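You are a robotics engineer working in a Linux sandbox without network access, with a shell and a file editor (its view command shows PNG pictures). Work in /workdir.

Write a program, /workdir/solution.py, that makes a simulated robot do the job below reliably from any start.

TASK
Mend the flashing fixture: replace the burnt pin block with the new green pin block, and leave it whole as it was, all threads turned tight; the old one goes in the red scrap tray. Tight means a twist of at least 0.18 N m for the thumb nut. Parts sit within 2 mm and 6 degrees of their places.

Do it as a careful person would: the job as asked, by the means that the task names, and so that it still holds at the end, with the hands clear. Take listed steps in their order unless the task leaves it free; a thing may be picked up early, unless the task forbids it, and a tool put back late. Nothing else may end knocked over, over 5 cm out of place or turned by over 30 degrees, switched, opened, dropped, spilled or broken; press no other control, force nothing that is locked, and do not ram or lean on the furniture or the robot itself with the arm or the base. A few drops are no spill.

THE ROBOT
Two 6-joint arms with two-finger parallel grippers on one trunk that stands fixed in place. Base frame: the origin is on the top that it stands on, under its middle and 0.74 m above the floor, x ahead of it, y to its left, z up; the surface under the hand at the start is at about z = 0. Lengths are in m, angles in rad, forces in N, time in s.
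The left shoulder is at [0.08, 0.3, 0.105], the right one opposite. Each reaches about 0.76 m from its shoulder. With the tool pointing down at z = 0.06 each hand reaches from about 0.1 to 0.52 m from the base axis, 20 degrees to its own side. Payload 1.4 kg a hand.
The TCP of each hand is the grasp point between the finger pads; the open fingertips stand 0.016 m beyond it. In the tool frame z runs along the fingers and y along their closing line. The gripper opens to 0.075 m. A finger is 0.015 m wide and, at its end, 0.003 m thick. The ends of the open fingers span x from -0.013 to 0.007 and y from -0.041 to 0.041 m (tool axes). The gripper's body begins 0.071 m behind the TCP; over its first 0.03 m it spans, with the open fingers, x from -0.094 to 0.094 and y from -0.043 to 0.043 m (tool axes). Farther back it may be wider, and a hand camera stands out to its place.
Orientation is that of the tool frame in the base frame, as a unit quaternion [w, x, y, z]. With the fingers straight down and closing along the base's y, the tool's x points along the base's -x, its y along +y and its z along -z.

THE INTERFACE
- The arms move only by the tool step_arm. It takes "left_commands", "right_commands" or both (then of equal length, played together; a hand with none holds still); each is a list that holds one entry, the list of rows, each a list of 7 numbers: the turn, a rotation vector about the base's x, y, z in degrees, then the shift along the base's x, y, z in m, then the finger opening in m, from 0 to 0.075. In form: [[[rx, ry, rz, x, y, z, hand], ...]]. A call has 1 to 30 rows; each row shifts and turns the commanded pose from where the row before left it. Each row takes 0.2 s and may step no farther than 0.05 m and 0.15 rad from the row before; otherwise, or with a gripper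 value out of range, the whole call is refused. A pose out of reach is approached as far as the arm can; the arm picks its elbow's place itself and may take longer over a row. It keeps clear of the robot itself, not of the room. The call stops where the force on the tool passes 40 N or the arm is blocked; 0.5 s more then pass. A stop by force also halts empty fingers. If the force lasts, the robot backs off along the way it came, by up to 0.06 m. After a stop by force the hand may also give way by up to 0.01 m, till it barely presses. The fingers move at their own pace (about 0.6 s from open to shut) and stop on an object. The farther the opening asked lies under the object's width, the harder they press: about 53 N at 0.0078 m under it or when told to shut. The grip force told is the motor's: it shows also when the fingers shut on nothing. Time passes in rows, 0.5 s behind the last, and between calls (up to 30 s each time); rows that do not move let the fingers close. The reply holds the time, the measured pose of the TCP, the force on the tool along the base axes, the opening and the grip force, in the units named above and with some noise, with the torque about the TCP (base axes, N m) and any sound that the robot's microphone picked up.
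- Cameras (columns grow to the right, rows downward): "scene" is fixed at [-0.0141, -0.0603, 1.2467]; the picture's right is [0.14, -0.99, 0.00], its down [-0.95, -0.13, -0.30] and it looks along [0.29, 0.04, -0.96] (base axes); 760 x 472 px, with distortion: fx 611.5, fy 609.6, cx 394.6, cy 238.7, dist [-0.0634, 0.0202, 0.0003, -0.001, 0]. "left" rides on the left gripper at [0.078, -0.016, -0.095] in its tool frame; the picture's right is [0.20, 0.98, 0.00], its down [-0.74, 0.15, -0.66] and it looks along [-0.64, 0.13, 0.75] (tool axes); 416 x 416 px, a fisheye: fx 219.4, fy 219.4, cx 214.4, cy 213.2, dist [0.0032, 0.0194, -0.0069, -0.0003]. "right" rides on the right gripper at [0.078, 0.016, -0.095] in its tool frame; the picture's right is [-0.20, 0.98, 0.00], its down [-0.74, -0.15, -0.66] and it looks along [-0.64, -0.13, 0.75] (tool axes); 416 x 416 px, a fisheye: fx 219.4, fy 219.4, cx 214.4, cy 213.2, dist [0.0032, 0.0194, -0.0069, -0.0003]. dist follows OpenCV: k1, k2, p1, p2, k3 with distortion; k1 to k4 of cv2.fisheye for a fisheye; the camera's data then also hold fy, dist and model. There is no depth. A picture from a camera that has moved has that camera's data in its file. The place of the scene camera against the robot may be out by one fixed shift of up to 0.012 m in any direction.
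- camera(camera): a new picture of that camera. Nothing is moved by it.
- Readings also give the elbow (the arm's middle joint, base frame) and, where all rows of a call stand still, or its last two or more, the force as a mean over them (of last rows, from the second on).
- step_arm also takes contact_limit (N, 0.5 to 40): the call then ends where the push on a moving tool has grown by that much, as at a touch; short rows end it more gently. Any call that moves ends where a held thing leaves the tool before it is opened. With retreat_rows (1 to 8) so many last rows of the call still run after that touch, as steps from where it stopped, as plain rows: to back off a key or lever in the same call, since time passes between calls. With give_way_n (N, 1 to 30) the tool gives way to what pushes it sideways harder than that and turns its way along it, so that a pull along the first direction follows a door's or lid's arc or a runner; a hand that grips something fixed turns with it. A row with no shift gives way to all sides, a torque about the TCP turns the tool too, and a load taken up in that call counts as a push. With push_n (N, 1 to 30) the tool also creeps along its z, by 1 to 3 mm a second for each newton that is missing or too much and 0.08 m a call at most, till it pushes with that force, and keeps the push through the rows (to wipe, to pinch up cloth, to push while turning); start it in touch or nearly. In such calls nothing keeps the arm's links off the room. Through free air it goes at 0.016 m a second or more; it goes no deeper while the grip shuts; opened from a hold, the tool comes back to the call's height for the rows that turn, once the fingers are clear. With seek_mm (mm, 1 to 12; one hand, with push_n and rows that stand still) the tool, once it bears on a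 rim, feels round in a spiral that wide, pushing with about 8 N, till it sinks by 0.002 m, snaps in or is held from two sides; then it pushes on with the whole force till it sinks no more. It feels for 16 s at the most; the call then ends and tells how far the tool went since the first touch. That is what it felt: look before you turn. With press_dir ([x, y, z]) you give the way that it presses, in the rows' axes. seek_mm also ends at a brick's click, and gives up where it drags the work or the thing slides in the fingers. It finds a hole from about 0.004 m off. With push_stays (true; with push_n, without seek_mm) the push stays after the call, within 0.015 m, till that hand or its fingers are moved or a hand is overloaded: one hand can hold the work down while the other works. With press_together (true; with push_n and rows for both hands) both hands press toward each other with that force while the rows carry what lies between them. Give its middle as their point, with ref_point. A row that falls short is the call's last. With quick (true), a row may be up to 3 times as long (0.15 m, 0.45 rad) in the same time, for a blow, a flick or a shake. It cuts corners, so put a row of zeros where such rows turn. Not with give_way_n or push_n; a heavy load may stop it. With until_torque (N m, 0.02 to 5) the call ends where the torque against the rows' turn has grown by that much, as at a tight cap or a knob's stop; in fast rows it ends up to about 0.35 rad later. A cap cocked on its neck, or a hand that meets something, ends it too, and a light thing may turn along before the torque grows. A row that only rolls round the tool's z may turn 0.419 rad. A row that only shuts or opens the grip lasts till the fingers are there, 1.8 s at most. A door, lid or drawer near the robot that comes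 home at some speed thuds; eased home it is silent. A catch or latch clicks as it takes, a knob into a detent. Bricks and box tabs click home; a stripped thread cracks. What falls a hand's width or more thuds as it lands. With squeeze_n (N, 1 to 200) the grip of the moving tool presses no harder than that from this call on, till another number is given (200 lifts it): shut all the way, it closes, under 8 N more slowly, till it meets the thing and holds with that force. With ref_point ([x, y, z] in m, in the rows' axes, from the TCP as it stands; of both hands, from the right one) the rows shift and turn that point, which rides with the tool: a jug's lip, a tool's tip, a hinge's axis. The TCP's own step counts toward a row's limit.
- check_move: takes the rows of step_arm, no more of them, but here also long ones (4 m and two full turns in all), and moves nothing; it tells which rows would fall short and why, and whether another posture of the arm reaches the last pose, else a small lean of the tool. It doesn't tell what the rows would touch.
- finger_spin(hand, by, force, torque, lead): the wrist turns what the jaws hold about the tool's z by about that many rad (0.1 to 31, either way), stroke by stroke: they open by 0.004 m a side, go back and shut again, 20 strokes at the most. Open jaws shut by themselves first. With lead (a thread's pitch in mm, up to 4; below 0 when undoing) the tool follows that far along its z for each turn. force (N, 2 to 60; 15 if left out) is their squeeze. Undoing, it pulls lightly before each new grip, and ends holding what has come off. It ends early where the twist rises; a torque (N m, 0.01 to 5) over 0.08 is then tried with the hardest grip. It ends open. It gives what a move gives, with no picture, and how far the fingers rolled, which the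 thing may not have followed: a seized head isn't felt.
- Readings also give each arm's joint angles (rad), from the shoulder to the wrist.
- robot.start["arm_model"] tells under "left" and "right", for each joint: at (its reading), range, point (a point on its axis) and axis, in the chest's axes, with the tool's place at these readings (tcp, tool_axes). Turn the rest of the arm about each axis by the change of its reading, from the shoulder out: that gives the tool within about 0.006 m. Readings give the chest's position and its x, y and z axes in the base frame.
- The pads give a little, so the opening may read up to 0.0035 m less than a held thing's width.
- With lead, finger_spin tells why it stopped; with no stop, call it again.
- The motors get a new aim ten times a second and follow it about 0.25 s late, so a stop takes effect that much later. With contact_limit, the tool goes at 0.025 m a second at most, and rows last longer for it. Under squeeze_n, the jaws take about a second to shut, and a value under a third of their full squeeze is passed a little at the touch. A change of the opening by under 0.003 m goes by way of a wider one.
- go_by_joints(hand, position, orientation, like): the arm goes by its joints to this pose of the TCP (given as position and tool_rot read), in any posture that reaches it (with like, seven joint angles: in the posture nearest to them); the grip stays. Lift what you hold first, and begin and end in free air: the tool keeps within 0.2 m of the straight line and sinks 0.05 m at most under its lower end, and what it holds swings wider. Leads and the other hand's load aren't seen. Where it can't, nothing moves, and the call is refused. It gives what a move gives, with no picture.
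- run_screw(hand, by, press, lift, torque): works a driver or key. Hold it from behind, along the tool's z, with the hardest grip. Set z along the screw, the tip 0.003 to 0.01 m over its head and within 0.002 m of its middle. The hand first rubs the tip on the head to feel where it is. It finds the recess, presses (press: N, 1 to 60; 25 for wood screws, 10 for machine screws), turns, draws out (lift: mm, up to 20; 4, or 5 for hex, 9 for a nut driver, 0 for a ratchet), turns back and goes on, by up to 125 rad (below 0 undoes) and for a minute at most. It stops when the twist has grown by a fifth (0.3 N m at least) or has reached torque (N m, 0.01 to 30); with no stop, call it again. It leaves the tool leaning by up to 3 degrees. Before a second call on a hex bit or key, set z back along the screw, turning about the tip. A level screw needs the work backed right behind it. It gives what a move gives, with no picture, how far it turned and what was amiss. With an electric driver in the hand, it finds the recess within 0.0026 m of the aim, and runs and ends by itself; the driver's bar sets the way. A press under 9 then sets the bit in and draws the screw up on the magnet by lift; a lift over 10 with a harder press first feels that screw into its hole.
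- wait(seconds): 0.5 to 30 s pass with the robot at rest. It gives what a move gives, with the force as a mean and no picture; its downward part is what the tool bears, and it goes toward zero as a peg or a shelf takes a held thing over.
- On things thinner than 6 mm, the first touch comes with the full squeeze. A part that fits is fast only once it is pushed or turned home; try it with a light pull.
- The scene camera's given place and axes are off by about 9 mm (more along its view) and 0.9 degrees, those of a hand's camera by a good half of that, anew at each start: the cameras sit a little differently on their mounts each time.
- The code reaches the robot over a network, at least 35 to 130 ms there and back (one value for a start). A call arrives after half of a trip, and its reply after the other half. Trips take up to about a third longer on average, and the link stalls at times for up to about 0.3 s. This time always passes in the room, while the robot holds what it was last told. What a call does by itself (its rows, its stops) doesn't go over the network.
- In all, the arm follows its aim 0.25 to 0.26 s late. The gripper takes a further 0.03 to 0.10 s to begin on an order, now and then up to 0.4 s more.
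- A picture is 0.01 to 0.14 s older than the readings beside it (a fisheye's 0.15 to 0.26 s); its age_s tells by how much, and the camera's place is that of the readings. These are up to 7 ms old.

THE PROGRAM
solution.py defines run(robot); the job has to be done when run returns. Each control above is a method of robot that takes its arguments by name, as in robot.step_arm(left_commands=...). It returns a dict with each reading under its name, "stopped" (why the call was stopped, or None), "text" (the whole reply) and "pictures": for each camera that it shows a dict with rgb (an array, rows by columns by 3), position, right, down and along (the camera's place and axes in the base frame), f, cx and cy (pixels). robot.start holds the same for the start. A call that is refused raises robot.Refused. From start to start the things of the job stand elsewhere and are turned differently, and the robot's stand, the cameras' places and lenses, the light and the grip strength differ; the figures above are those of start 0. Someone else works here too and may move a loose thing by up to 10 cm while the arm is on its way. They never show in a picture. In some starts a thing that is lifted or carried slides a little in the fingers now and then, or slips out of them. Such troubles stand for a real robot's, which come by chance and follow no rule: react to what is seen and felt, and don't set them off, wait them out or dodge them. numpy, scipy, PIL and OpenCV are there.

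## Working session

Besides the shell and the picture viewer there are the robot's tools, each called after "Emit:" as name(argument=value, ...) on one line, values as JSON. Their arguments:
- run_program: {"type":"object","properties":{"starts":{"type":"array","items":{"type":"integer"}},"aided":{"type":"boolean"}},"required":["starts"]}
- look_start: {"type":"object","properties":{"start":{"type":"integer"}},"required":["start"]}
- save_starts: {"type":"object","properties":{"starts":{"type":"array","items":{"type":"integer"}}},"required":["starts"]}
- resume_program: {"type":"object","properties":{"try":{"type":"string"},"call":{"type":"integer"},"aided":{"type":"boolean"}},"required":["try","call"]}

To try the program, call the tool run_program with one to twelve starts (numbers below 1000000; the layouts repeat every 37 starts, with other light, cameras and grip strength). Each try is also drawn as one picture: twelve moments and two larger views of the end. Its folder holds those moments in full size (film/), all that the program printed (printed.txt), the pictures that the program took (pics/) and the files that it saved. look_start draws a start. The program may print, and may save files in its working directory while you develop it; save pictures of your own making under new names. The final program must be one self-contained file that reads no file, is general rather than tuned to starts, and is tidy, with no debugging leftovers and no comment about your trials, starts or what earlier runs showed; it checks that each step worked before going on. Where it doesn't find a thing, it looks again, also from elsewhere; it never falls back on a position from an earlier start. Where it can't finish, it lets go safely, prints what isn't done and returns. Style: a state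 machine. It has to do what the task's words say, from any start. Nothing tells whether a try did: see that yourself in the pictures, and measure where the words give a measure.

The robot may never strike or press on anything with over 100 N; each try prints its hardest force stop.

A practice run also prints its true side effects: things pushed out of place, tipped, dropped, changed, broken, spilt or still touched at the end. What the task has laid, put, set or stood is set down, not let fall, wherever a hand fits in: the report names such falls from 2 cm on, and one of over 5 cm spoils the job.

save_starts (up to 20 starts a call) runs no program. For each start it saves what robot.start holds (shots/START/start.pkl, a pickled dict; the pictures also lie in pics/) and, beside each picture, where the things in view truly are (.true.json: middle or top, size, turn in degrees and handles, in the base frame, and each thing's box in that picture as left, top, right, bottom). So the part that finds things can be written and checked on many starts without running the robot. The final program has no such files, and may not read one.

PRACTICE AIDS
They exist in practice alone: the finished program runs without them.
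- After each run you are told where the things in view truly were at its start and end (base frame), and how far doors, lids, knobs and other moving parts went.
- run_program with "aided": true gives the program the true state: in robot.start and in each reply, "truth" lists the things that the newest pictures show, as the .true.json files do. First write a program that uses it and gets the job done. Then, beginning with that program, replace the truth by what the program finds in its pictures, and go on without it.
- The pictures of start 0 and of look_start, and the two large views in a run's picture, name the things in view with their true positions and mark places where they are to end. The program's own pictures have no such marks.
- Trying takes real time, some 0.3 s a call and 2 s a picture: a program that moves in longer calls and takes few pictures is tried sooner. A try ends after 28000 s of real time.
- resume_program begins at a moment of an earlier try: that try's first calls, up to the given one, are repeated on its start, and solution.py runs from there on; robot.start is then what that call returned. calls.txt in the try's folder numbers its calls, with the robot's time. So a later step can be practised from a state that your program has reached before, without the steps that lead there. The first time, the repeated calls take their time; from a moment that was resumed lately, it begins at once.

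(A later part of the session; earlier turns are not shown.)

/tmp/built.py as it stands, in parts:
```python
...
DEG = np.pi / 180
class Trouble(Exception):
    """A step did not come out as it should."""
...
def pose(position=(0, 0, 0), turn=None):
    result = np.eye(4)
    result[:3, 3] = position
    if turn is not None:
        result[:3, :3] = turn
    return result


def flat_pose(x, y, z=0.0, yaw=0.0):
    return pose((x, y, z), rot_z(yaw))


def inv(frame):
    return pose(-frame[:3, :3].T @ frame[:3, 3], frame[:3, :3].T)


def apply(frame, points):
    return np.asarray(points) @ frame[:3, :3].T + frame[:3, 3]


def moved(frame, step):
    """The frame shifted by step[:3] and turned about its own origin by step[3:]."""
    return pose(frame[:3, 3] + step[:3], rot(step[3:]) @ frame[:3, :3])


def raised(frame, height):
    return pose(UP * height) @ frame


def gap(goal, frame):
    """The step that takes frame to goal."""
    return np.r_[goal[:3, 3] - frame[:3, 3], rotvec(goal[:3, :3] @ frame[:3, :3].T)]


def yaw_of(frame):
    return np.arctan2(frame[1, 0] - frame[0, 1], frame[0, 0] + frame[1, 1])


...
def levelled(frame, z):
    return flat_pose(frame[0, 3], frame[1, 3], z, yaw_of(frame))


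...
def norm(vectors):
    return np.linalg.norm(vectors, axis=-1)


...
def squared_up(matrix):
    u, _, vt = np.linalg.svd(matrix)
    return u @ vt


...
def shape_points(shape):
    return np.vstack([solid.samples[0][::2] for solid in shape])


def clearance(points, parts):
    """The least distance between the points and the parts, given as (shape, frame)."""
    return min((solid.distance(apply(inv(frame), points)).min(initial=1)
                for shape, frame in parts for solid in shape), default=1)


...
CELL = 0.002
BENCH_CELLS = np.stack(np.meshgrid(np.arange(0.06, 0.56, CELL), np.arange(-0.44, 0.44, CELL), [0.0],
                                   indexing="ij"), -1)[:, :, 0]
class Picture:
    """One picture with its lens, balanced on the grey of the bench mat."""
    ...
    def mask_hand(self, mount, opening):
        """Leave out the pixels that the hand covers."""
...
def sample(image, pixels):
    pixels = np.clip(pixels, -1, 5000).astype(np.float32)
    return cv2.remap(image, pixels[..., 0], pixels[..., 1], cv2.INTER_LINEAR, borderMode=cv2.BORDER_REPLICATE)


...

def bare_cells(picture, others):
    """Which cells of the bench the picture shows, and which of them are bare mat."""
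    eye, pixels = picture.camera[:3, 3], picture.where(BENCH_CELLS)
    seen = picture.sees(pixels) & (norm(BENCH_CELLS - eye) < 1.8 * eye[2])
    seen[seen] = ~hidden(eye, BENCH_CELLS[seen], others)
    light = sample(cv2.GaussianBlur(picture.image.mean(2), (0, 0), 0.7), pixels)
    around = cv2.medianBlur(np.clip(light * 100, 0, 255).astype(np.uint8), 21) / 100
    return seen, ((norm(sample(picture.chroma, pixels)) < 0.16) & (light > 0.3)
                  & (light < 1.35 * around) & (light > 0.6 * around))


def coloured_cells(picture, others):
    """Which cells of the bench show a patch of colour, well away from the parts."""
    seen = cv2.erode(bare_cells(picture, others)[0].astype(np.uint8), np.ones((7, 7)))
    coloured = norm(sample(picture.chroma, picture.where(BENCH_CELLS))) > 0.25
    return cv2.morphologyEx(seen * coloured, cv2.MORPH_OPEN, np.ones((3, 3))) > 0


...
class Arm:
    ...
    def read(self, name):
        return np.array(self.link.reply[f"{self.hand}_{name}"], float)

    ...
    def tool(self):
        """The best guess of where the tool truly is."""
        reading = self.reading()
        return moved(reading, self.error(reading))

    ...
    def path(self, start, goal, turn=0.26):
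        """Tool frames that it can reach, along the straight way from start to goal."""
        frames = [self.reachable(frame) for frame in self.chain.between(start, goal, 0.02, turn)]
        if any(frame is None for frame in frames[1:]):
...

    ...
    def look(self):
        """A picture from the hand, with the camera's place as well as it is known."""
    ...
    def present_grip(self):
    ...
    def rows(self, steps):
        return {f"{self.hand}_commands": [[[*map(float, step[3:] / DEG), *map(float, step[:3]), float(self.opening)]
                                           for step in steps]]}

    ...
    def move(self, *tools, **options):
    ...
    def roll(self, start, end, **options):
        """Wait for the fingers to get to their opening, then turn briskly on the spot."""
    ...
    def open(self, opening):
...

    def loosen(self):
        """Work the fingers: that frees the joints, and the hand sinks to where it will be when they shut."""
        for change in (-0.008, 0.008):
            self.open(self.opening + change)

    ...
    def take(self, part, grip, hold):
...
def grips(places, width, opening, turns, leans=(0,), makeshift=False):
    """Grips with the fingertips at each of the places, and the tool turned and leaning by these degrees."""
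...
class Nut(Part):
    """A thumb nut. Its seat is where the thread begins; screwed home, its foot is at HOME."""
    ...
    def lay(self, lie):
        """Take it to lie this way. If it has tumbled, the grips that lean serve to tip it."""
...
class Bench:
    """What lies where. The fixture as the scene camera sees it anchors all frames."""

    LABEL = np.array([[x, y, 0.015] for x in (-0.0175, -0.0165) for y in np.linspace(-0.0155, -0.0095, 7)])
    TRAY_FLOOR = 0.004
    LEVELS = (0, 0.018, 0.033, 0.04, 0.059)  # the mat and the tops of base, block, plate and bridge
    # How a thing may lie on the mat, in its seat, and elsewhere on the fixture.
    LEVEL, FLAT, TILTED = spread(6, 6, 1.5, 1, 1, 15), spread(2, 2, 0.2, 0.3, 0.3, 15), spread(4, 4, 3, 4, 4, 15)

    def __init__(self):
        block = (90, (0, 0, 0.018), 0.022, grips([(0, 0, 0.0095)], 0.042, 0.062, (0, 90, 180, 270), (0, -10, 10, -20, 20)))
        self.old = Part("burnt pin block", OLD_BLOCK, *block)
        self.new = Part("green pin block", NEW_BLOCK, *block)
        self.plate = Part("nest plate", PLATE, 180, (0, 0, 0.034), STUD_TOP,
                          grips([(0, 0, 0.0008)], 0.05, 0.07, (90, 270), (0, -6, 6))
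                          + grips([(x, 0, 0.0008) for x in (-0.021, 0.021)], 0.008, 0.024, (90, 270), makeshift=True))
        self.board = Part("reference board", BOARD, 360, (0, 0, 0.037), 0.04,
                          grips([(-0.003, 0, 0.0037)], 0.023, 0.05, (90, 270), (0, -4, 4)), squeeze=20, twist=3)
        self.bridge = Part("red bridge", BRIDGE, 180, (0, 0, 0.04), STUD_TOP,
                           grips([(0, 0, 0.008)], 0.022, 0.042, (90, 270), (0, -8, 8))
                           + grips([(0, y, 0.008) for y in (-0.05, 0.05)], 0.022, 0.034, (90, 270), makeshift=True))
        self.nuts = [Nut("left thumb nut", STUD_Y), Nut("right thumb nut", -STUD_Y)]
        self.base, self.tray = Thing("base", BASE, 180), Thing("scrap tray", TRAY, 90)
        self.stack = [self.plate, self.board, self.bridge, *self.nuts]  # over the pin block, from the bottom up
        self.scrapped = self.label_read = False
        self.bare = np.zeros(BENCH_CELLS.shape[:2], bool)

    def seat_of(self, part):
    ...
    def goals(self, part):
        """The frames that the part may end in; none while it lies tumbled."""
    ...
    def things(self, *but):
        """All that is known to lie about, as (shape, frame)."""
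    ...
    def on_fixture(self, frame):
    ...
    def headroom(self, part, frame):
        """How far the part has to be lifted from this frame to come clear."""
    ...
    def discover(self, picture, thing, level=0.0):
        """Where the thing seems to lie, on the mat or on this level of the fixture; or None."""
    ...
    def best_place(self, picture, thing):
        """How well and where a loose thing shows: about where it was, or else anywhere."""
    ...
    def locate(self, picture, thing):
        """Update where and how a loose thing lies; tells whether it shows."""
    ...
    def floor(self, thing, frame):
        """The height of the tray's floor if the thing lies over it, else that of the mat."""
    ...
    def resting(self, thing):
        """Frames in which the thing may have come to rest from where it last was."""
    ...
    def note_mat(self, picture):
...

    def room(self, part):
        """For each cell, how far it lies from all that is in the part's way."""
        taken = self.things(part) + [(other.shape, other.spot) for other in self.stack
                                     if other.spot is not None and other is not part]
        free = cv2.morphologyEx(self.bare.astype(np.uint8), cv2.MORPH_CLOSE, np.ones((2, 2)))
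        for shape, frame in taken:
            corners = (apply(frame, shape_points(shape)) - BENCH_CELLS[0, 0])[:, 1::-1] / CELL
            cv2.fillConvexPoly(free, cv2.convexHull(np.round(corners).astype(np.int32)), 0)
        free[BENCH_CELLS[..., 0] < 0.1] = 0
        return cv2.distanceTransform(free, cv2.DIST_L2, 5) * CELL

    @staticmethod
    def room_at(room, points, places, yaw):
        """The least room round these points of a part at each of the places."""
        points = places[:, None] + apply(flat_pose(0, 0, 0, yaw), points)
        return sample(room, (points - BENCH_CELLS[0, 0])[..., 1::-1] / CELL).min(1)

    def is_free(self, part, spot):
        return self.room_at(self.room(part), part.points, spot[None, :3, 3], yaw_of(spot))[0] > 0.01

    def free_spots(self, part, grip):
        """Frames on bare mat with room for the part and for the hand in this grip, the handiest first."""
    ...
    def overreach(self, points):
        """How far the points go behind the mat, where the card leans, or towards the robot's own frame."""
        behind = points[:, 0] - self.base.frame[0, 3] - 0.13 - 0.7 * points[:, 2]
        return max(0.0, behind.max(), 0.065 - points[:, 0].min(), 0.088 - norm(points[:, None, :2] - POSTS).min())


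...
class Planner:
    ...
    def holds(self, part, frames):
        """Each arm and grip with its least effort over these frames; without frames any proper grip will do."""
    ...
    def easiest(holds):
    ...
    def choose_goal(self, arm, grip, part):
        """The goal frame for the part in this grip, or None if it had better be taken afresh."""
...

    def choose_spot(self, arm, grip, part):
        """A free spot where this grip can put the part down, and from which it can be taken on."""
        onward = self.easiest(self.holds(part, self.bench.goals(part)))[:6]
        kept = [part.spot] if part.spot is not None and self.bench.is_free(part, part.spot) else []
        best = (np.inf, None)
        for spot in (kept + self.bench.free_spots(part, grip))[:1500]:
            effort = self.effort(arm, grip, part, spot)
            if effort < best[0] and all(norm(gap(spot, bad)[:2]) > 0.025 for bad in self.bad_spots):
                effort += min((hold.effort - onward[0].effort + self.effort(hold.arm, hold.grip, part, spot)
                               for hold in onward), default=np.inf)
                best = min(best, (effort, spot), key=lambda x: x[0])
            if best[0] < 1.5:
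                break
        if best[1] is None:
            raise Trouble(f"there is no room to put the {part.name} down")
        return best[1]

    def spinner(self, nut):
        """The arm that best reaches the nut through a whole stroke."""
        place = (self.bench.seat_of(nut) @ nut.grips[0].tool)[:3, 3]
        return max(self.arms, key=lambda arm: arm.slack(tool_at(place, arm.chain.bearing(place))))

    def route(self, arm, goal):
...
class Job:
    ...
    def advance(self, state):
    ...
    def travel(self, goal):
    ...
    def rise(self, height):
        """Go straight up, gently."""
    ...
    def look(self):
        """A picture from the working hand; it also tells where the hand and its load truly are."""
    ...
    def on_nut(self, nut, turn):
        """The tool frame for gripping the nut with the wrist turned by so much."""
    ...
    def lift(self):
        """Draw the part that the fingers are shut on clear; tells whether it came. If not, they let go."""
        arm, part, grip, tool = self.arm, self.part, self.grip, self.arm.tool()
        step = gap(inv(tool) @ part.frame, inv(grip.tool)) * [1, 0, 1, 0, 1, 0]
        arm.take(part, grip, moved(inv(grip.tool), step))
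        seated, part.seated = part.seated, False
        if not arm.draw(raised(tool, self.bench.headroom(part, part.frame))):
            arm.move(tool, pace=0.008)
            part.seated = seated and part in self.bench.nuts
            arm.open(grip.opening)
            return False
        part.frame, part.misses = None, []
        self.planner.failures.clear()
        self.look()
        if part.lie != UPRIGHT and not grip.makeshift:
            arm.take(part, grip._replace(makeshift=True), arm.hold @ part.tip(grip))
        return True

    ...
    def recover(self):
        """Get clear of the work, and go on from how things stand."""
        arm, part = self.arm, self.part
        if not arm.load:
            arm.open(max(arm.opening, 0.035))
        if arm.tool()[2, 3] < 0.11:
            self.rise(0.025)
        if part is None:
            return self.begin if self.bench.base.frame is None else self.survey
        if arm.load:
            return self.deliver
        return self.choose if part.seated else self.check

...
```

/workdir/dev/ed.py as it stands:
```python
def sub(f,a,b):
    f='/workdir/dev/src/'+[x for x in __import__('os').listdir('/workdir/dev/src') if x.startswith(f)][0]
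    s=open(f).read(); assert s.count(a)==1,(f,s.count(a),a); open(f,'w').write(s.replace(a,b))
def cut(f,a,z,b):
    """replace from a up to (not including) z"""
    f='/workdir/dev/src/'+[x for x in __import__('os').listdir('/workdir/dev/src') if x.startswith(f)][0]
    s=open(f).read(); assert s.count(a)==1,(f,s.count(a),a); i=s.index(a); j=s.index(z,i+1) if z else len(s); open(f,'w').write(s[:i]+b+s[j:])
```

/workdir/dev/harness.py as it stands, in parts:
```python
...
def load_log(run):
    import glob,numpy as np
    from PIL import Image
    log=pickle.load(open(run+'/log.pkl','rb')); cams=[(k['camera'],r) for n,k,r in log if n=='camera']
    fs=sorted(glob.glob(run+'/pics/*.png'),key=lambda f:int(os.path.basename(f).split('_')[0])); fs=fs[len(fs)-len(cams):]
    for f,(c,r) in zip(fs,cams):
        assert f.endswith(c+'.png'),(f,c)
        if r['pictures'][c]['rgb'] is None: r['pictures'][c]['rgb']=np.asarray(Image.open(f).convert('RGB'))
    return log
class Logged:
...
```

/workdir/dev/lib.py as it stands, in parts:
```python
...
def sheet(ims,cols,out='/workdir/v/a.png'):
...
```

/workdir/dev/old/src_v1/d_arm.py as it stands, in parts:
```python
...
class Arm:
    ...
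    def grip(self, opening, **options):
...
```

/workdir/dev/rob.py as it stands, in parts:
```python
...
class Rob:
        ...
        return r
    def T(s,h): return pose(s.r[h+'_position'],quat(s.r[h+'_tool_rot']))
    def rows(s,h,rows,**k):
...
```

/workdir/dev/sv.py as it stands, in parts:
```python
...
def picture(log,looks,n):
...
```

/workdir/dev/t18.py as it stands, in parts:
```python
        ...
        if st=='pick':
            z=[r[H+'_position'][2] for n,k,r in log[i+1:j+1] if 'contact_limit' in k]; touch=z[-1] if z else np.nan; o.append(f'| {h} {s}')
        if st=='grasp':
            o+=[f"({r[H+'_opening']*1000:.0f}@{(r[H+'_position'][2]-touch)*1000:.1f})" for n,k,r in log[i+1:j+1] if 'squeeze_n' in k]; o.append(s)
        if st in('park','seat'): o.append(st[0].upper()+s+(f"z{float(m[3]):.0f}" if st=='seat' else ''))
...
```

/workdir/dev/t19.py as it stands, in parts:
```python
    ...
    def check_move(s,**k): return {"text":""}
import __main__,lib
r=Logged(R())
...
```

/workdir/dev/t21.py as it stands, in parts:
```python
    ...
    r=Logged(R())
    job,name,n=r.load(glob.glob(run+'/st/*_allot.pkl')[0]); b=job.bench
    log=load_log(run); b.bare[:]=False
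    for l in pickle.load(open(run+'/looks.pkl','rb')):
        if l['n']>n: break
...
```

View /workdir/v/a.png

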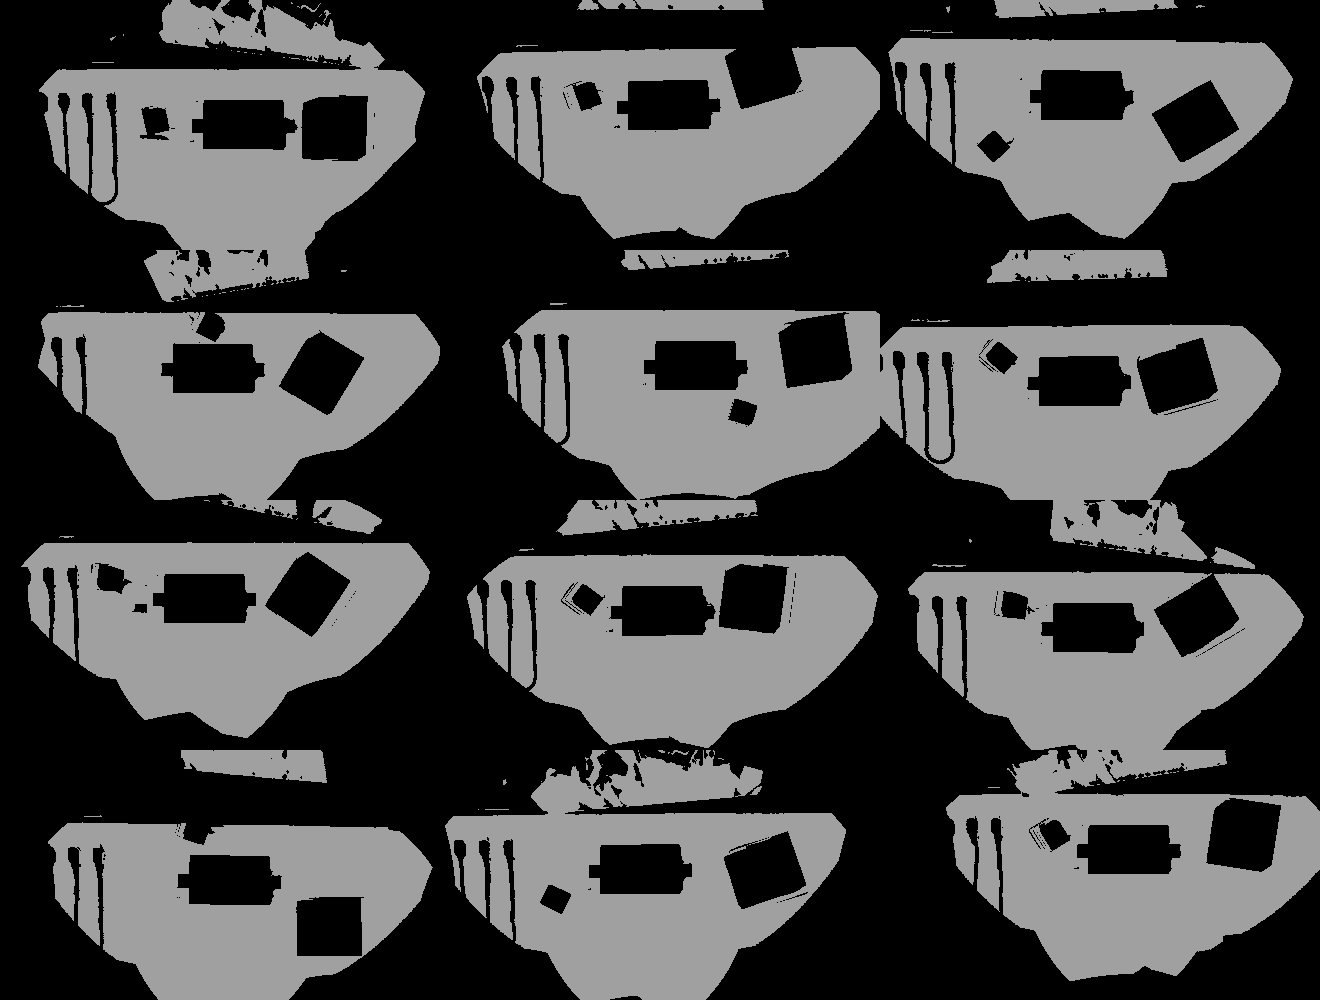

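```bash
cd /workdir/dev; cat > /tmp/e1.py <<'E'
import sys; sys.path.insert(0,'/workdir/dev')
from ed import *
cut('c','    light = sample(cv2.GaussianBlur(picture.image.mean(2), (0, 0), 0.7), pixels)','def coloured_cells','''    grey = cv2.GaussianBlur(picture.image.mean(2), (0, 0), 0.7)
    thin = cv2.dilate(cv2.morphologyEx(grey, cv2.MORPH_TOPHAT, np.ones((7, 7))) / (grey + 0.1), np.ones((3, 3)))
    light = sample(grey, pixels)
    around = cv2.medianBlur(np.clip(light * 100, 0, 255).astype(np.uint8), 21) / 100
    return seen, ((norm(sample(picture.chroma, pixels)) < 0.16) & (sample(thin, pixels) < 0.12) & (light > 0.3)
                  & (light < 1.35 * around) & (light > 0.6 * around))


''')
sub('c','''def bare_cells(picture, others):''','''def covered_cells(parts):
    """Which cells of the bench lie under the parts, given as (shape, frame)."""
    covered = np.zeros(BENCH_CELLS.shape[:2], np.uint8)
    for shape, frame in parts:
        corners = (apply(frame, shape_points(shape)) - BENCH_CELLS[0, 0])[:, 1::-1] / CELL
        cv2.fillConvexPoly(covered, cv2.convexHull(np.round(corners).astype(np.int32)), 1)
    return covered


def bare_cells(picture, others):''')
cut('e','    def room(self, part):','    @staticmethod\n    def room_at','''    def vacate(self, part):
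        """Mark that the part has been lifted from where it lay."""
        if part.frame[2, 3] == 0:
            self.bare |= cv2.dilate(covered_cells([(part.shape, part.frame)]), np.ones((11, 11))) > 0
        part.frame, part.misses = None, []

    def room(self, part):
        """For each cell, how far it lies from all that is in the part's way."""
        taken = self.things(part) + [(other.shape, other.spot) for other in self.stack
                                     if other.spot is not None and other is not part]
        free = cv2.morphologyEx(self.bare.astype(np.uint8), cv2.MORPH_CLOSE, np.ones((2, 2)))
        x = BENCH_CELLS[..., 0]
        free[(covered_cells(taken) > 0) | (x < 0.1) | (x > self.base.frame[0, 3] + self.MAT_END)] = 0
        return cv2.distanceTransform(free, cv2.DIST_L2, 5) * CELL

''')
sub('e','''    TRAY_FLOOR = 0.004
''','''    TRAY_FLOOR = 0.004
    MAT_END = 0.13  # behind the fixture's middle
''')
sub('e','self.base.frame[0, 3] - 0.13 - 0.7','self.base.frame[0, 3] - self.MAT_END - 0.7')
sub('e','''        block = (90, (0, 0, 0.018), 0.022, grips([(0, 0, 0.0095)], 0.042, 0.062, (0, 90, 180, 270), (0, -10, 10, -20, 20)))
''','''        block = (90, (0, 0, 0.018), 0.022,
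                 grips([(0, 0, 0.0095)], 0.042, 0.062, (0, 90, 180, 270), (0, -10, 10, -20, 20)))
''')
sub('g','''        part.frame, part.misses = None, []
''','''        self.bench.vacate(part)
''')
cut('f','    def choose_spot(','    def spinner','''    def choose_spot(self, arm, grip, part):
        """A free spot where this grip can put the part down and, if possible, from which it can be taken on."""
        onward = {}
        for hold in self.easiest(self.holds(part, self.bench.goals(part))):
            onward.setdefault((hold.arm, hold.grip.kind), hold)
        least = min((hold.effort for hold in onward.values()), default=0)
        kept = [part.spot] if part.spot is not None and self.bench.is_free(part, part.spot) else []
        best = (np.inf, None)
        for spot in (kept + self.bench.free_spots(part, grip))[:1500]:
            effort, then = self.effort(arm, grip, part, spot), 20
            if effort < best[0] and all(norm(gap(spot, bad)[:2]) > 0.025 for bad in self.bad_spots):
                for hold in onward.values():
                    if hold.effort - least < min(then, best[0] - effort):
                        then = min(then, hold.effort - least + self.effort(hold.arm, hold.grip, part, spot))
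                best = min(best, (effort + then, spot), key=lambda x: x[0])
            if best[0] < 1.5:
                break
        if best[1] is None:
            raise Trouble(f"there is no room to put the {part.name} down")
        return best[1]

''')
sub('d','''    def loosen(self):''','''    def let_go(self):
        """Open the fingers wide enough to be clear of whatever is between them."""
        self.open(self.opening or max(float(self.read("opening")) + self.SPARE, 0.035))

    def loosen(self):''')
sub('g','''        if not arm.load:
            arm.open(max(arm.opening, 0.035))
''','''        if not arm.load:
            arm.let_go()
''')
sub('g','''            arm.open(max(arm.opening, 0.035))
            self.travel(arm.home)''','''            arm.let_go()
            self.travel(arm.home)''')
E
python3 /tmp/e1.py; grep -n "onward\[:" src/*; cat > psim.py <<'E'
"""Planner-level simulation with a perfect robot, random layouts and random slips."""
from lib import *
from harness import *
import multiprocessing as mp, io, contextlib
class Fake:
    class Refused(Exception): pass
    start=None
    def check_move(s,**k): return {"text":""}
    def step_arm(s,**k):
        rep=dict(s.job.link.reply,stopped=None,text='')
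        for a in s.job.arms:
            for row in k.get(a.hand+'_commands',[[]])[0]:
                f=pose(rep[a.hand+'_position'],Rotation.from_quat(np.roll(rep[a.hand+'_tool_rot'],-1)).as_matrix())
                f=moved(f,np.r_[row[3:6],np.array(row[:3])*DEG])
                rep[a.hand+'_position']=f[:3,3]; rep[a.hand+'_tool_rot']=np.roll(Rotation.from_matrix(f[:3,:3]).as_quat(),1)
                rep[a.hand+'_opening']=max(row[6],a.grip.width if a.load else 0)
        return rep
class Sim(Job):
    def note(s,x): s.notes.append(x)
    def carry(s,goal,end):
        part,a,b=s.part,s.arm,s.bench; p0=(a.tool()@a.hold); s.travel(goal)
        if s.rng.random()<s.pslip:
            for k in range(200):
                t=s.rng.random(); xy=(1-t)*p0[:2,3]+t*end[:2,3]+s.rng.normal(size=2)*(.01+k*.0003)
                f=flat_pose(*xy,0,yaw_of(p0 if t<.5 else end)+s.rng.normal()*.4)
                if clearance(apply(f,part.points),b.things(part))>.002 and clearance(apply(f,np.array([[0,0,.003]])),b.things(part))>.01 and f[0,3]<b.base.frame[0,3]+.11 and not b.on_fixture(f) and b.floor(part,f)==0: break
            part.frame=f; a.load=None; s.note(f'SLIP({part.name[:7]})'); a.open(.035); return False
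        a.move(*a.path(a.tool(),end@inv(a.hold))[1:]); part.frame=end; a.open(a.grip.width+.009); s.rise(.03); return True
    def unscrew(s):
        nut=s.part; nut.tight=False; s.arm.opening=.046; s.travel(s.on_nut(nut,s.SWING)); nut.frame=s.bench.seat_of(nut)
        s.grip=nut.grips[0]._replace(tool=inv(nut.frame)@s.on_nut(nut,s.SWING)); return s.grasp
    def pick(s):
        s.arm.opening=s.grip.opening; t=s.part.frame@s.grip.tool; s.travel(raised(t,.045)); s.arm.move(*s.arm.path(s.arm.tool(),t)[1:]); return s.grasp
    def grasp(s):
        a,p=s.arm,s.part; t=a.tool(); a.opening=0; a.take(p,s.grip,inv(s.grip.tool)); p.seated=False
        a.move(*a.path(t,raised(t,s.bench.headroom(p,p.frame)))[1:]); s.bench.vacate(p); s.planner.failures.clear(); return s.deliver
    def park(s):
        a,p=s.arm,s.part; t=time.time(); p.spot=s.planner.choose_spot(a,a.present_grip(),p); s.slow=max(s.slow,time.time()-t)
        if s.bench.scrapped or p is s.bench.old: s.note(f'relay({p.name[:7]})')
        if s.carry(raised(p.spot,.035)@inv(a.hold),p.spot): p.spot=None
        return s.choose
    def discard(s):
        a=s.arm; g=s.planner.choose_goal(a,a.present_grip(),s.part)
        s.bench.scrapped=s.carry(raised(g,.06)@inv(a.hold),g); return s.choose
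    def seat(s):
        a,p=s.arm,s.part; g=s.planner.choose_goal(a,a.present_grip(),p); e=s.planner.effort(a,a.present_grip(),p,g)
        if e>3: s.note(f'hard({p.name[:7]} {e:.1f})')
        if s.carry(raised(g,p.entry+.016-g[2,3])@inv(a.hold),g): p.frame=s.bench.seat_of(p); p.seated=True
        return s.choose
    def check(s): return s.choose
    def screw(s): s.part.tight=True; s.part.frame=levelled(s.part.frame,Nut.HOME); return s.choose
    def inspect(s): s.done=True
    def give_up(s): return None
def load(run):
    r=Logged(Fake()); old,name,n=r.load(glob.glob(run+'/st/*_allot.pkl')[0]); log=load_log(run)
    r.robot.start=r.start=log[0][2]; job=Sim(r); r.robot.job=job; b=job.bench
    for a,o in zip(job.arms,old.arms): a.state=o.state*np.repeat([1,0],[9,6])
    for t,o in zip((b.base,b.old,b.new,b.tray,*b.stack),(old.bench.base,old.bench.old,old.bench.new,old.bench.tray,*old.bench.stack)): t.frame,t.seated=o.frame,o.seated
    for l in pickle.load(open(run+'/looks.pkl','rb')):
        if l['n']>n: break
        p=Picture(log[l['n']][2]['pictures'][l['hand']]); p.mask_hand(l['mount'],l['opening']); p.camera=l['camera']; b.note_mat(p)
    return job
RUNS=sorted(x for p in('027','031','033') for x in glob.glob(f'/workdir/runs/{p}_*'))
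def make(seed):
    rng=np.random.default_rng(seed); run=RUNS[seed%len(RUNS)]; job=load(run); b=job.bench
    job.rng,job.notes,job.done,job.slow,job.pslip=rng,[],False,0,(0 if seed%2 else .15)
    if seed>=len(RUNS) or b.new.frame is None:
        m=b.base.frame[:3,3]
        for t in(b.new,b.tray):
            if t.frame is not None: b.bare|=(cv2.dilate(covered_cells([(t.shape,t.frame)]),np.ones((25,25)))>0)&(BENCH_CELLS[...,0]<m[0]+.115)
            t.frame=None
        for t,lo,hi in((b.tray,(-.085,-.235),(.1,-.17)),(b.new,(-.15,-.2),(.105,.19))):
            while 1:
                f=flat_pose(*(m[:2]+rng.uniform(lo,hi)),0,rng.uniform(-np.pi,np.pi))
                if clearance(apply(f,t.points),b.things())>(.012 if t is b.new else .003) and (t is b.tray or b.floor(t,f)==0 and not b.on_fixture(f) and norm(f[:2,3]-m[:2])<.21): break
            t.frame=f; b.bare&=cv2.dilate(covered_cells([(t.shape,f)]),np.ones((5,5)))==0
    return job,run
def one(seed):
    job,run=make(seed); b=job.bench; info=f'{seed} {run[-7:]} base{b.base.frame[:2,3]} g{b.new.frame[:2,3]-b.base.frame[:2,3]} t{b.tray.frame[:2,3]-b.base.frame[:2,3]}'
    out=io.StringIO(); state=job.allot
    with contextlib.redirect_stdout(out):
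        try:
            while state and sum(job.troubles.values())<4 and max(job.visits.values(),default=0)<9: state=job.advance(state)
        except Exception as e:
            import traceback; print(traceback.format_exc()[-300:])
    return job.done,info,job.notes,sorted(set(out.getvalue().splitlines())),job.slow
if __name__=='__main__':
    a,z=map(int,sys.argv[1:3]); res=mp.Pool(os.cpu_count()).map(one,range(a,z),1)
    for d,info,notes,tr,slow in res:
        if not d or tr or sum('relay' in x for x in notes)>2 or slow>15: print('OK ' if d else 'BAD',info,*notes,tr,f'{slow:.0f}s')
    print(sum(r[0] for r in res),'of',len(res),Counter(x.split(' ')[0] if x.startswith('hard') else x for r in res for x in r[2]),'slowest',max(r[4] for r in res))
E
nproc; export OMP_NUM_THREADS=1 OPENBLAS_NUM_THREADS=1; time timeout 550 python3 psim.py 0 27 2>&1 | tail -30 | cut -c1-330
```

```text
2
BAD 4 start51 base[0.3  0.03] g[ 0.07 -0.1 ] t[-0.05 -0.2 ] SLIP(referen) ['choose, reference board: no hand can take the reference board to where it has to go'] 3s
BAD 8 start56 base[0.31 0.04] g[-0.15  0.05] t[ 0.01 -0.21] SLIP(referen) ['choose, reference board: no hand can take the reference board to where it has to go'] 3s
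BAD 22 start80 base[0.35 0.03] g[-0.17  0.13] t[-0.07 -0.18] SLIP(red bri) SLIP(referen) SLIP(burnt p) ['choose, reference board: no hand can take the reference board to where it has to go'] 3s
24 of 27 Counter({'SLIP(red bri)': 7, 'SLIP(referen)': 7, 'SLIP(right t)': 5, 'SLIP(nest pl)': 4, 'SLIP(burnt p)': 3, 'relay(nest pl)': 1, 'relay(green p)': 1}) slowest 9.687568187713623
real	5m50.747s
user	11m9.611s
sys	0m2.653s
```

```bash
cd /workdir/runs; for f in 01[7-9]_*/trace.txt 02[27]_*/trace.txt 03[13]_*/trace.txt; do grep -A3 "slipped" $f | grep -m9 " recover " | sed "s|^|${f%/*} |" ; done | cut -c1-150; ls -d 01[7-9]_* 02[27]_* 03[13]_* | wc -l; ls 033_start92/pics | grep png | sed -n '68,82p' | tr '\n' ' '; cd ../dev; python3 pm.py 033_start92 3 1.0 0,0,416,416 197 199 202 205 209 212
```

```text
018_start16 [103] recover l left thumb nut 252s/5s [300.0, -4.0, 72.0] y-112.0 t0 [193.0, -174.0, 7.0] y-68.0 t0
018_start24 [283] recover r nest plate 510s/4s [274.0, -25.0, 3.0] y-89.0 t0
019_start1 [90] recover l left thumb nut 232s/5s [164.0, 160.0, 7.0] y-174.0 t180 [265.0, -87.0, 7.0] y-106.0 t0
019_start24 [132] recover r red bridge 297s/5s [171.0, -71.0, 10.0] y-71.0 t0
019_start25 [276] recover l nest plate 472s/4s [201.0, 33.0, 3.0] y-91.0 t0
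019_start25 [418] recover l red bridge 658s/1s [223.0, 164.0, 10.0] y-148.0 t0
031_start61 [143] recover r red bridge 330s/3s [350.0, -60.0, 50.0] y-90.0 t0
031_start63 [377] recover l red bridge 712s/3s [191.0, 31.0, 10.0] y-81.0 t0
031_start79 [295] recover r green pin block 586s/4s [182.0, -82.0, 9.0] y-91.0 t0
033_start87 [214] recover l nest plate 458s/3s [350.0, 40.0, 37.0] y-90.0 t0
033_start87 [280] recover l green pin block 576s/3s [253.0, 210.0, 9.0] y-135.0 t0
033_start90 [53] recover r right thumb nut 135s/4s [300.0, -4.0, 66.0] y-90.0 t0 [235.0, -104.0, 7.0] y24.0 t180
033_start92 [161] recover r red bridge 373s/3s [229.0, -10.0, 10.0] y-89.0 t0
033_start92 [206] recover r nest plate 444s/3s [237.0, -162.0, 13.0] y-69.0 t172
75Traceback (most recent call last):
  File "/workdir/dev/pm.py", line 6, in <module>
    f=glob.glob(f'/workdir/runs/{run}/pics/{int(n):03d}_*.png')[0]
      ~~~~~~~~~~~~~~~~~~~~~~~~~~~~~~~~~~~~~~~~~~~~~~~~~~~~~~~~~^^^
IndexError: list index out of range
```

```bash
cd /workdir/dev; ls ../runs/033_start92/pics | grep png | tr '\n' ' ' | cut -c 850-1400; python3 - <<'E'
from PIL import Image
import glob
fs=sorted(glob.glob('/workdir/runs/033_start92/film/*')); print([f.split('/')[-1] for f in fs])
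E
```

```text
t.png 
['00_0s.png', '01_24s.png', '02_46s.png', '03_78s.png', '04_103s.png', '05_133s.png', '06_175s.png', '07_227s.png', '08_288s.png', '09_381s.png', '10_479s.png', '11_584s.png']
```

```bash
cd /workdir/dev; ls ../runs/033_start92/pics | grep png | tr '\n' ' ' | cut -c 1-900; python3 - <<'E'
from lib import *
from harness import *
log=load_log('../runs/033_start92')
ns=[i for i,(n,k,r) in enumerate(log) if n=='camera' and 194<i<222]; print(ns)
ims=[list(log[i][2]['pictures'].values())[0]['rgb'].copy() for i in ns[:9]]
for i,im in zip(ns,ims): cv2.putText(im,str(i),(3,14),0,.5,(255,255,0),1)
sheet(ims,3)
E
```

```text
000_left.png 000_right.png 000_scene.png 001_scene.png 003_left.png 004_left.png 007_left.png 009_left.png 013_right.png 014_right.png 017_right.png 019_right.png 026_right.png 028_right.png 097_right.png 100_right.png 108_right.png 114_left.png 116_left.png 160_left.png 169_left.png 171_left.png 178_left.png 183_right.png 185_right.png 189_right.png 196_right.png 200_right.png 202_right.png 206_right.png 208_right.png 213_right.png 223_right.png 225_right.png 232_right.png 236_right.png 238_right.png 241_right.png 244_right.png 248_right.png 252_right.png 254_right.png 258_right.png 265_right.png 268_right.png 270_right.png 277_right.png 281_left.png 284_left.png 287_left.png 293_left.png 298_left.png 300_left.png 308_left.png 311_left.png 313_left.png 316_left.png 319_left.png 322_left.png 328_left.png 331_left.png 335_left.png 337_left.png 
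[197, 199, 202, 205, 209, 212, 214, 218]
```

View /workdir/v/a.png

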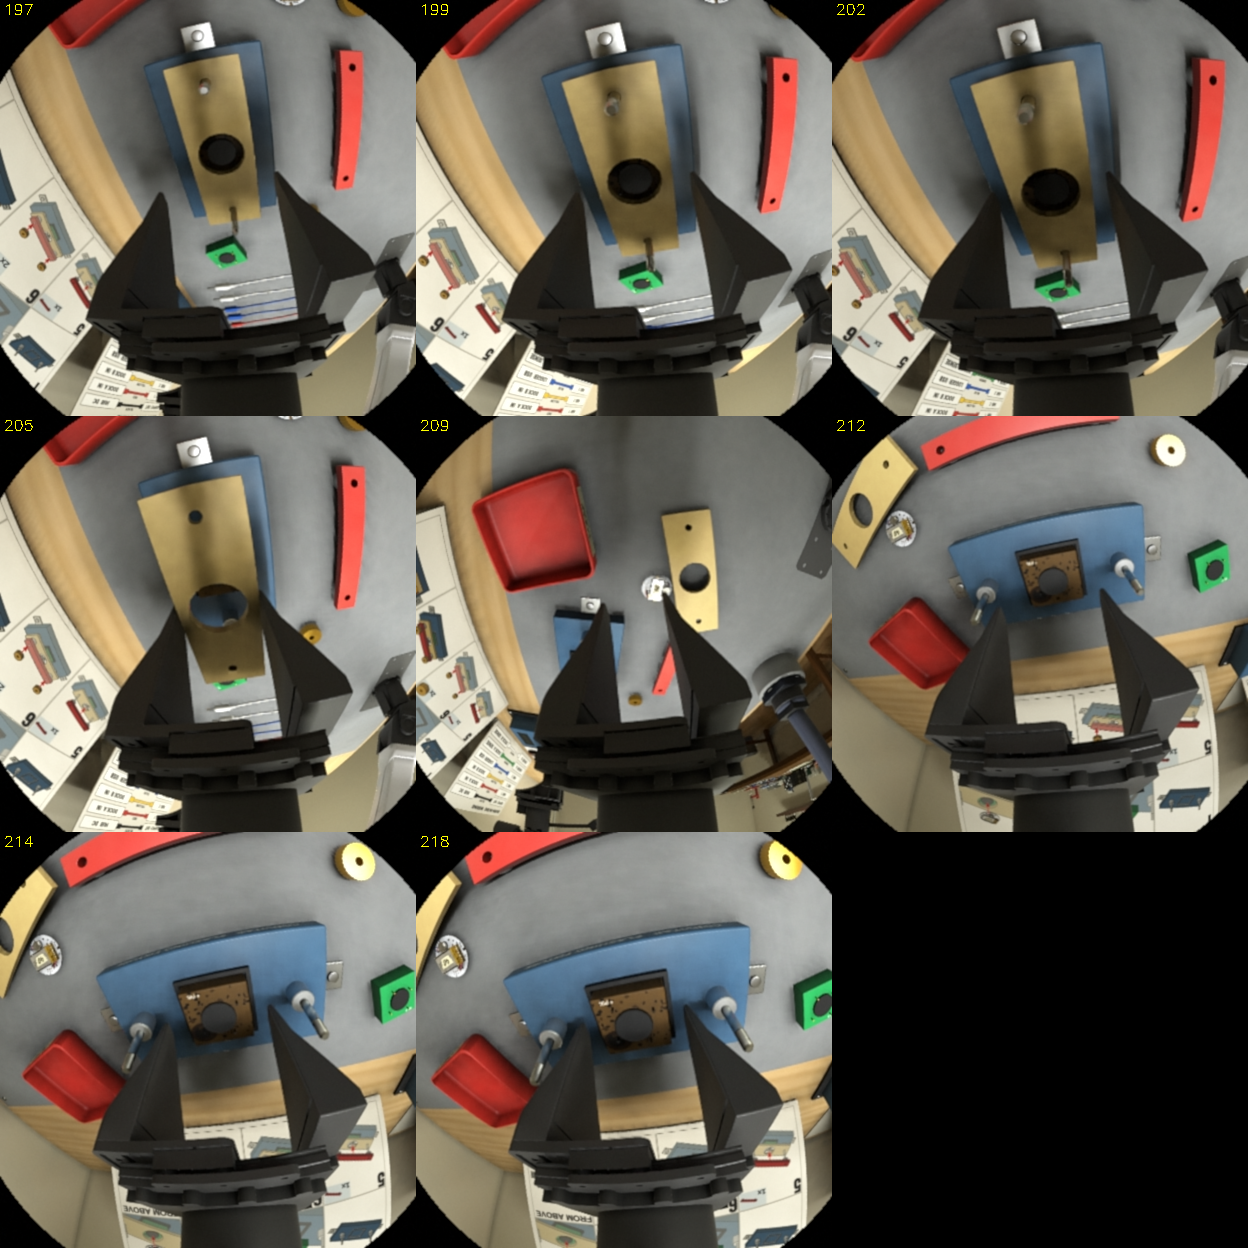

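```bash
cd /workdir/dev; ls ../runs/032_start87/pics | grep png | sed 's/.png//; s/_left/l/; s/_right/r/' | tr '\n' ' '
```

```text
000l 000r 000_scene 001_scene 003l 004l 007l 009l 013r 014r 017r 019r 026r 028r 098r 108r 110r 118r 123l 125l 169l 178l 180l 188l 191l 193l 200l 205l 207l 215l 218l 220l 227l 233l 235l 243l 246l 248l 251l 258l 260l 267l 272r 274r 280r 285r 288r 290r 297r 302l 304l 309l 316l 321l 323l 325l 327l 330r 332r 334r 338l 340l 342l 345l 348r 350r 352r 356r 358r 360r 362r 364r 367l 369l 371l 375r 377r 379r 382r 385l 387l 389l 393l 395l 398l 400l 406l 409l 413l 417l 419l 424l 431l 433l 435l 438l 442l 444l 448l 450l 454l 462l 464l 470l 475l 479l 483l 486l 488l 492l 506l 508l 513l 516l 520l 522l 525l 527l 530l 534l 536l 540l 543l 547l 550l 552l 556l 559l 561l 565l 568l 571l 574l 578l 581l 585l 588l 592l 595l 597l 667l 678r 680r 684r 689r 691r 695r 698r 702r 705r 707r 774r 786r 787r 
```

```bash
cd /workdir/dev; python3 pm.py 032_start87 4 0.8 0,0,416,400 316 321 323 325 327 330 332 334 338 393 395 398 400 406 409 413
```

```text
(no output)
```

View /workdir/v/a.png

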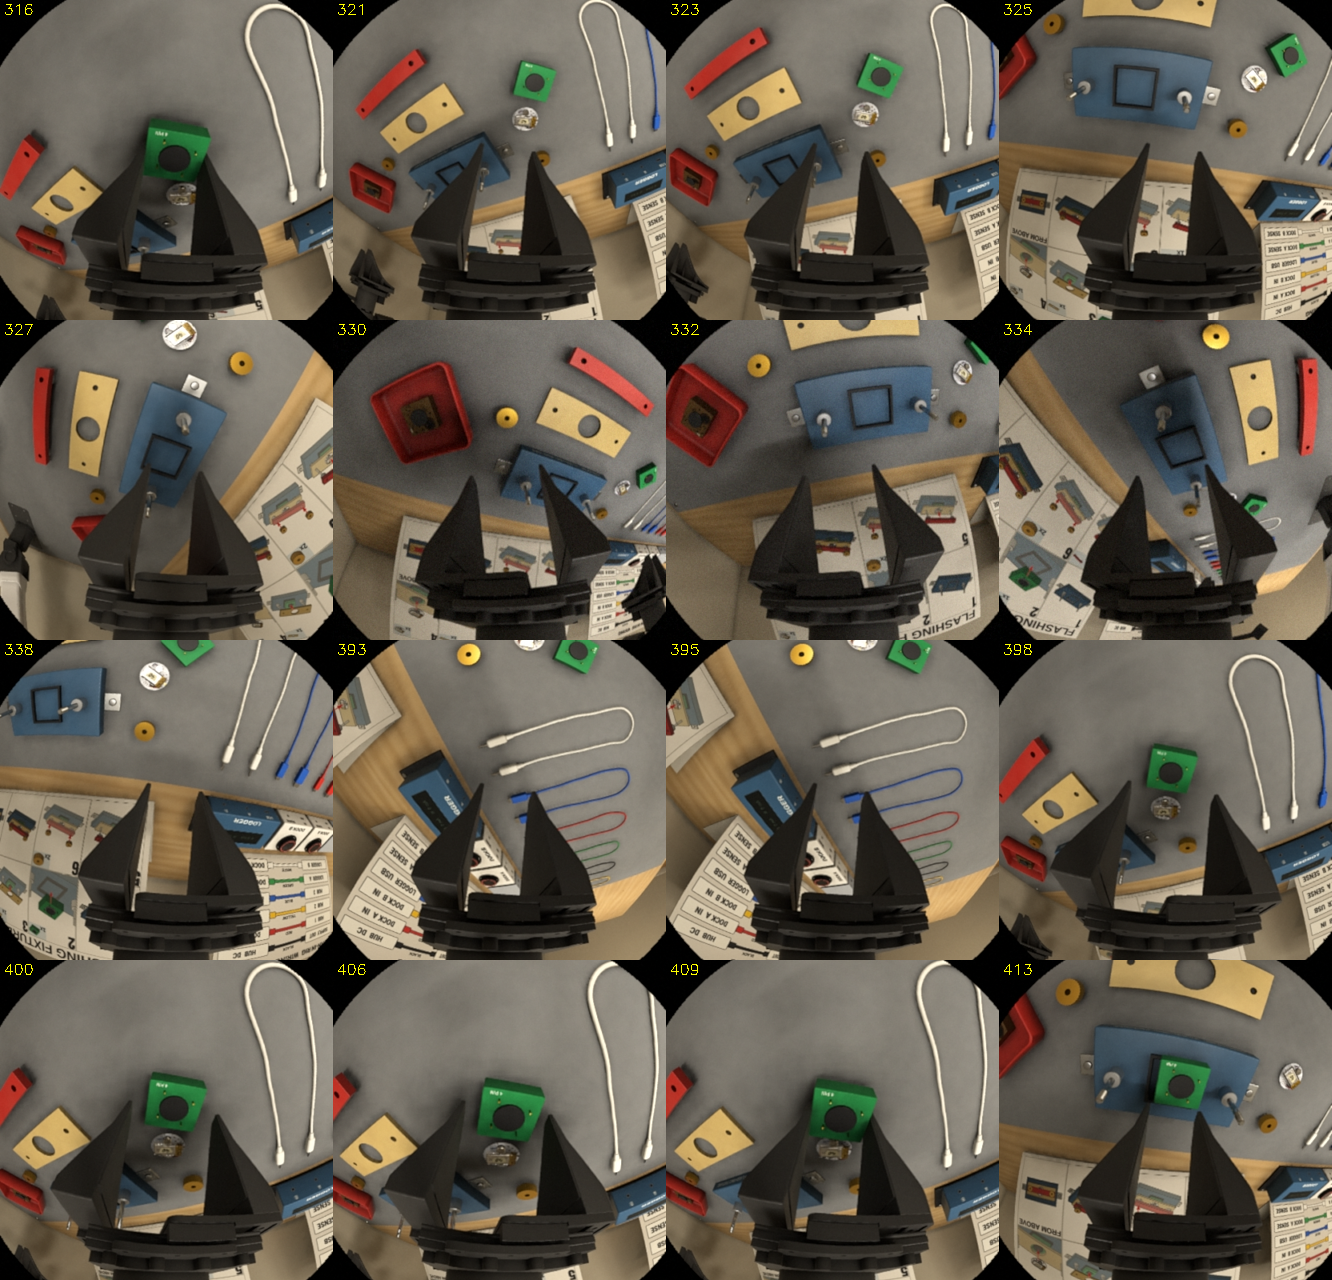

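```bash
cd /workdir/dev; ls ../runs/033_start87/st | tail -22 | tr '\n' ' '; cat > rp.py <<'E'
"""Replay pictures of an untraced run on the state of a traced one."""
from lib import *
from harness import *
class Pics:
    class Refused(Exception): pass
    def __init__(s,traced,run): s.start=pickle.load(open(traced+'/log.pkl','rb'))[0][2]; s.run=run
    def camera(s,camera): return {'pictures':{camera:s.shot}}
    def check_move(s,**k): return {'text':''}
    def set(s,job,n,opening):
        f=glob.glob(f'{s.run}/pics/{n:03d}_*.png')[0]; hand=f.split('_')[-1][:-4]
        s.shot=dict(json.load(open(f[:-3]+'json')),rgb=np.asarray(Image.open(f).convert('RGB')))
        fr=lambda p:pose(p['position'],squared_up(np.column_stack([p['right'],p['down'],p['along']])))
        r0=pose(s.start[hand+'_position'],Rotation.from_quat(np.roll(s.start[hand+'_tool_rot'],-1)).as_matrix())
        rd=fr(s.shot)@inv(inv(r0)@fr(s.start['pictures'][hand]))
        job.link.reply=dict(job.link.reply,**{hand+'_position':rd[:3,3],hand+'_tool_rot':np.roll(Rotation.from_matrix(rd[:3,:3]).as_quat(),1),hand+'_opening':opening})
        job.arm=job.arms[hand=='right']
def setup(traced,state,run):
    p=Pics('../runs/'+traced,'../runs/'+run); r=Logged(p); job,_,_=r.load(f'../runs/{traced}/st/{state}.pkl'); return p,job
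E
cat > t22.py <<'E'
from rp import *
p,job=setup('033_start87','0297_seat','032_start87'); b=job.bench; a=job.arms[0]
p.set(job,321,.035); b.new.frame=raised(a.tool()@a.hold,-.025); a.load=None; print(b.new.frame[:3,3],b.label_read)
for n in(321,323,325,338,340,342,345):
    p.set(job,n,.035); pic=job.look(); d=b.discover(pic,b.new); q,f=b.best_place(pic,b.new)
    ok=b.locate(pic,b.new)
    print(n,pic.oriented,d is not None and d[:3,3]*1000,round(q,2),ok,b.new.frame[:3,3]*1000,b.label_read,norm(pic.camera[:3,3]-b.new.frame[:3,3]))
E
python3 t22.py
```

```text
0218_pick.pkl 0228_grasp.pkl 0231_deliver.pkl 0231_park.pkl 0239_check.pkl 0240_choose.pkl 0242_pick.pkl 0255_grasp.pkl 0258_deliver.pkl 0258_discard.pkl 0268_check.pkl 0269_choose.pkl 0271_pick.pkl 0278_grasp.pkl 0280_recover.pkl 0282_check.pkl 0283_choose.pkl 0284_pick.pkl 0294_grasp.pkl 0297_deliver.pkl 0297_seat.pkl 0308_verify.pkl [0.29 0.17 0.08] True
321 True [282.95 207.28   0.  ] 0.19 False [293.78 166.84  84.1 ] True 0.15871756682880583
323 True [282.93 207.04   0.  ] 0.94 True [282.49 207.15   0.  ] False 0.225498251878311
325 True [282.33 210.55   0.  ] 1.0 True [281.63 207.81   0.  ] False 0.2583057799921484
338 True False 0.98 True [279.77 207.91   0.  ] False 0.2384402052611153
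340 True [282.73 207.56   0.  ] 1.0 True [282.67 207.25   0.  ] False 0.2535336642811703
342 True False 1.0 True [282.1  207.39   0.  ] False 0.24330457173183012
345 False False 0.98 True [282.12 210.99   0.  ] False 0.24739176947178634
```

```bash
cd /workdir/dev; cat > t22.py <<'E'
from rp import *
p,job=setup('033_start87','0297_seat','032_start87'); b=job.bench; a=job.arms[0]
p.set(job,321,.035); b.new.frame=raised(a.tool()@a.hold,-.025); a.load=None
pic=job.look()
for lv in b.LEVELS:
    d=b.discover(pic,b.new,lv)
    if d is not None:
        print(lv,d[:3,3]*1000,yaw_of(d)/DEG); q,f=b.fit(pic,b.new,d,b.LEVEL); print(q,f[:3,3]*1000,yaw_of(f)/DEG)
print(b.resting(b.new)[0][:3,3],b.best_place(pic,b.new))
E
python3 t22.py
```

```text
0 [282.95 207.28   0.  ] 53.4160063677111
0.6170212765957447 [282.64 207.29  -0.27] 51.01401712141826
[0.29 0.17 0.  ] (np.float64(0.19148936170212766), array([[ 0.63, -0.77, -0.  ,  0.29],
       [ 0.77,  0.63,  0.  ,  0.17],
       [-0.  , -0.  ,  1.  , -0.  ],
       [ 0.  ,  0.  ,  0.  ,  1.  ]]))
```

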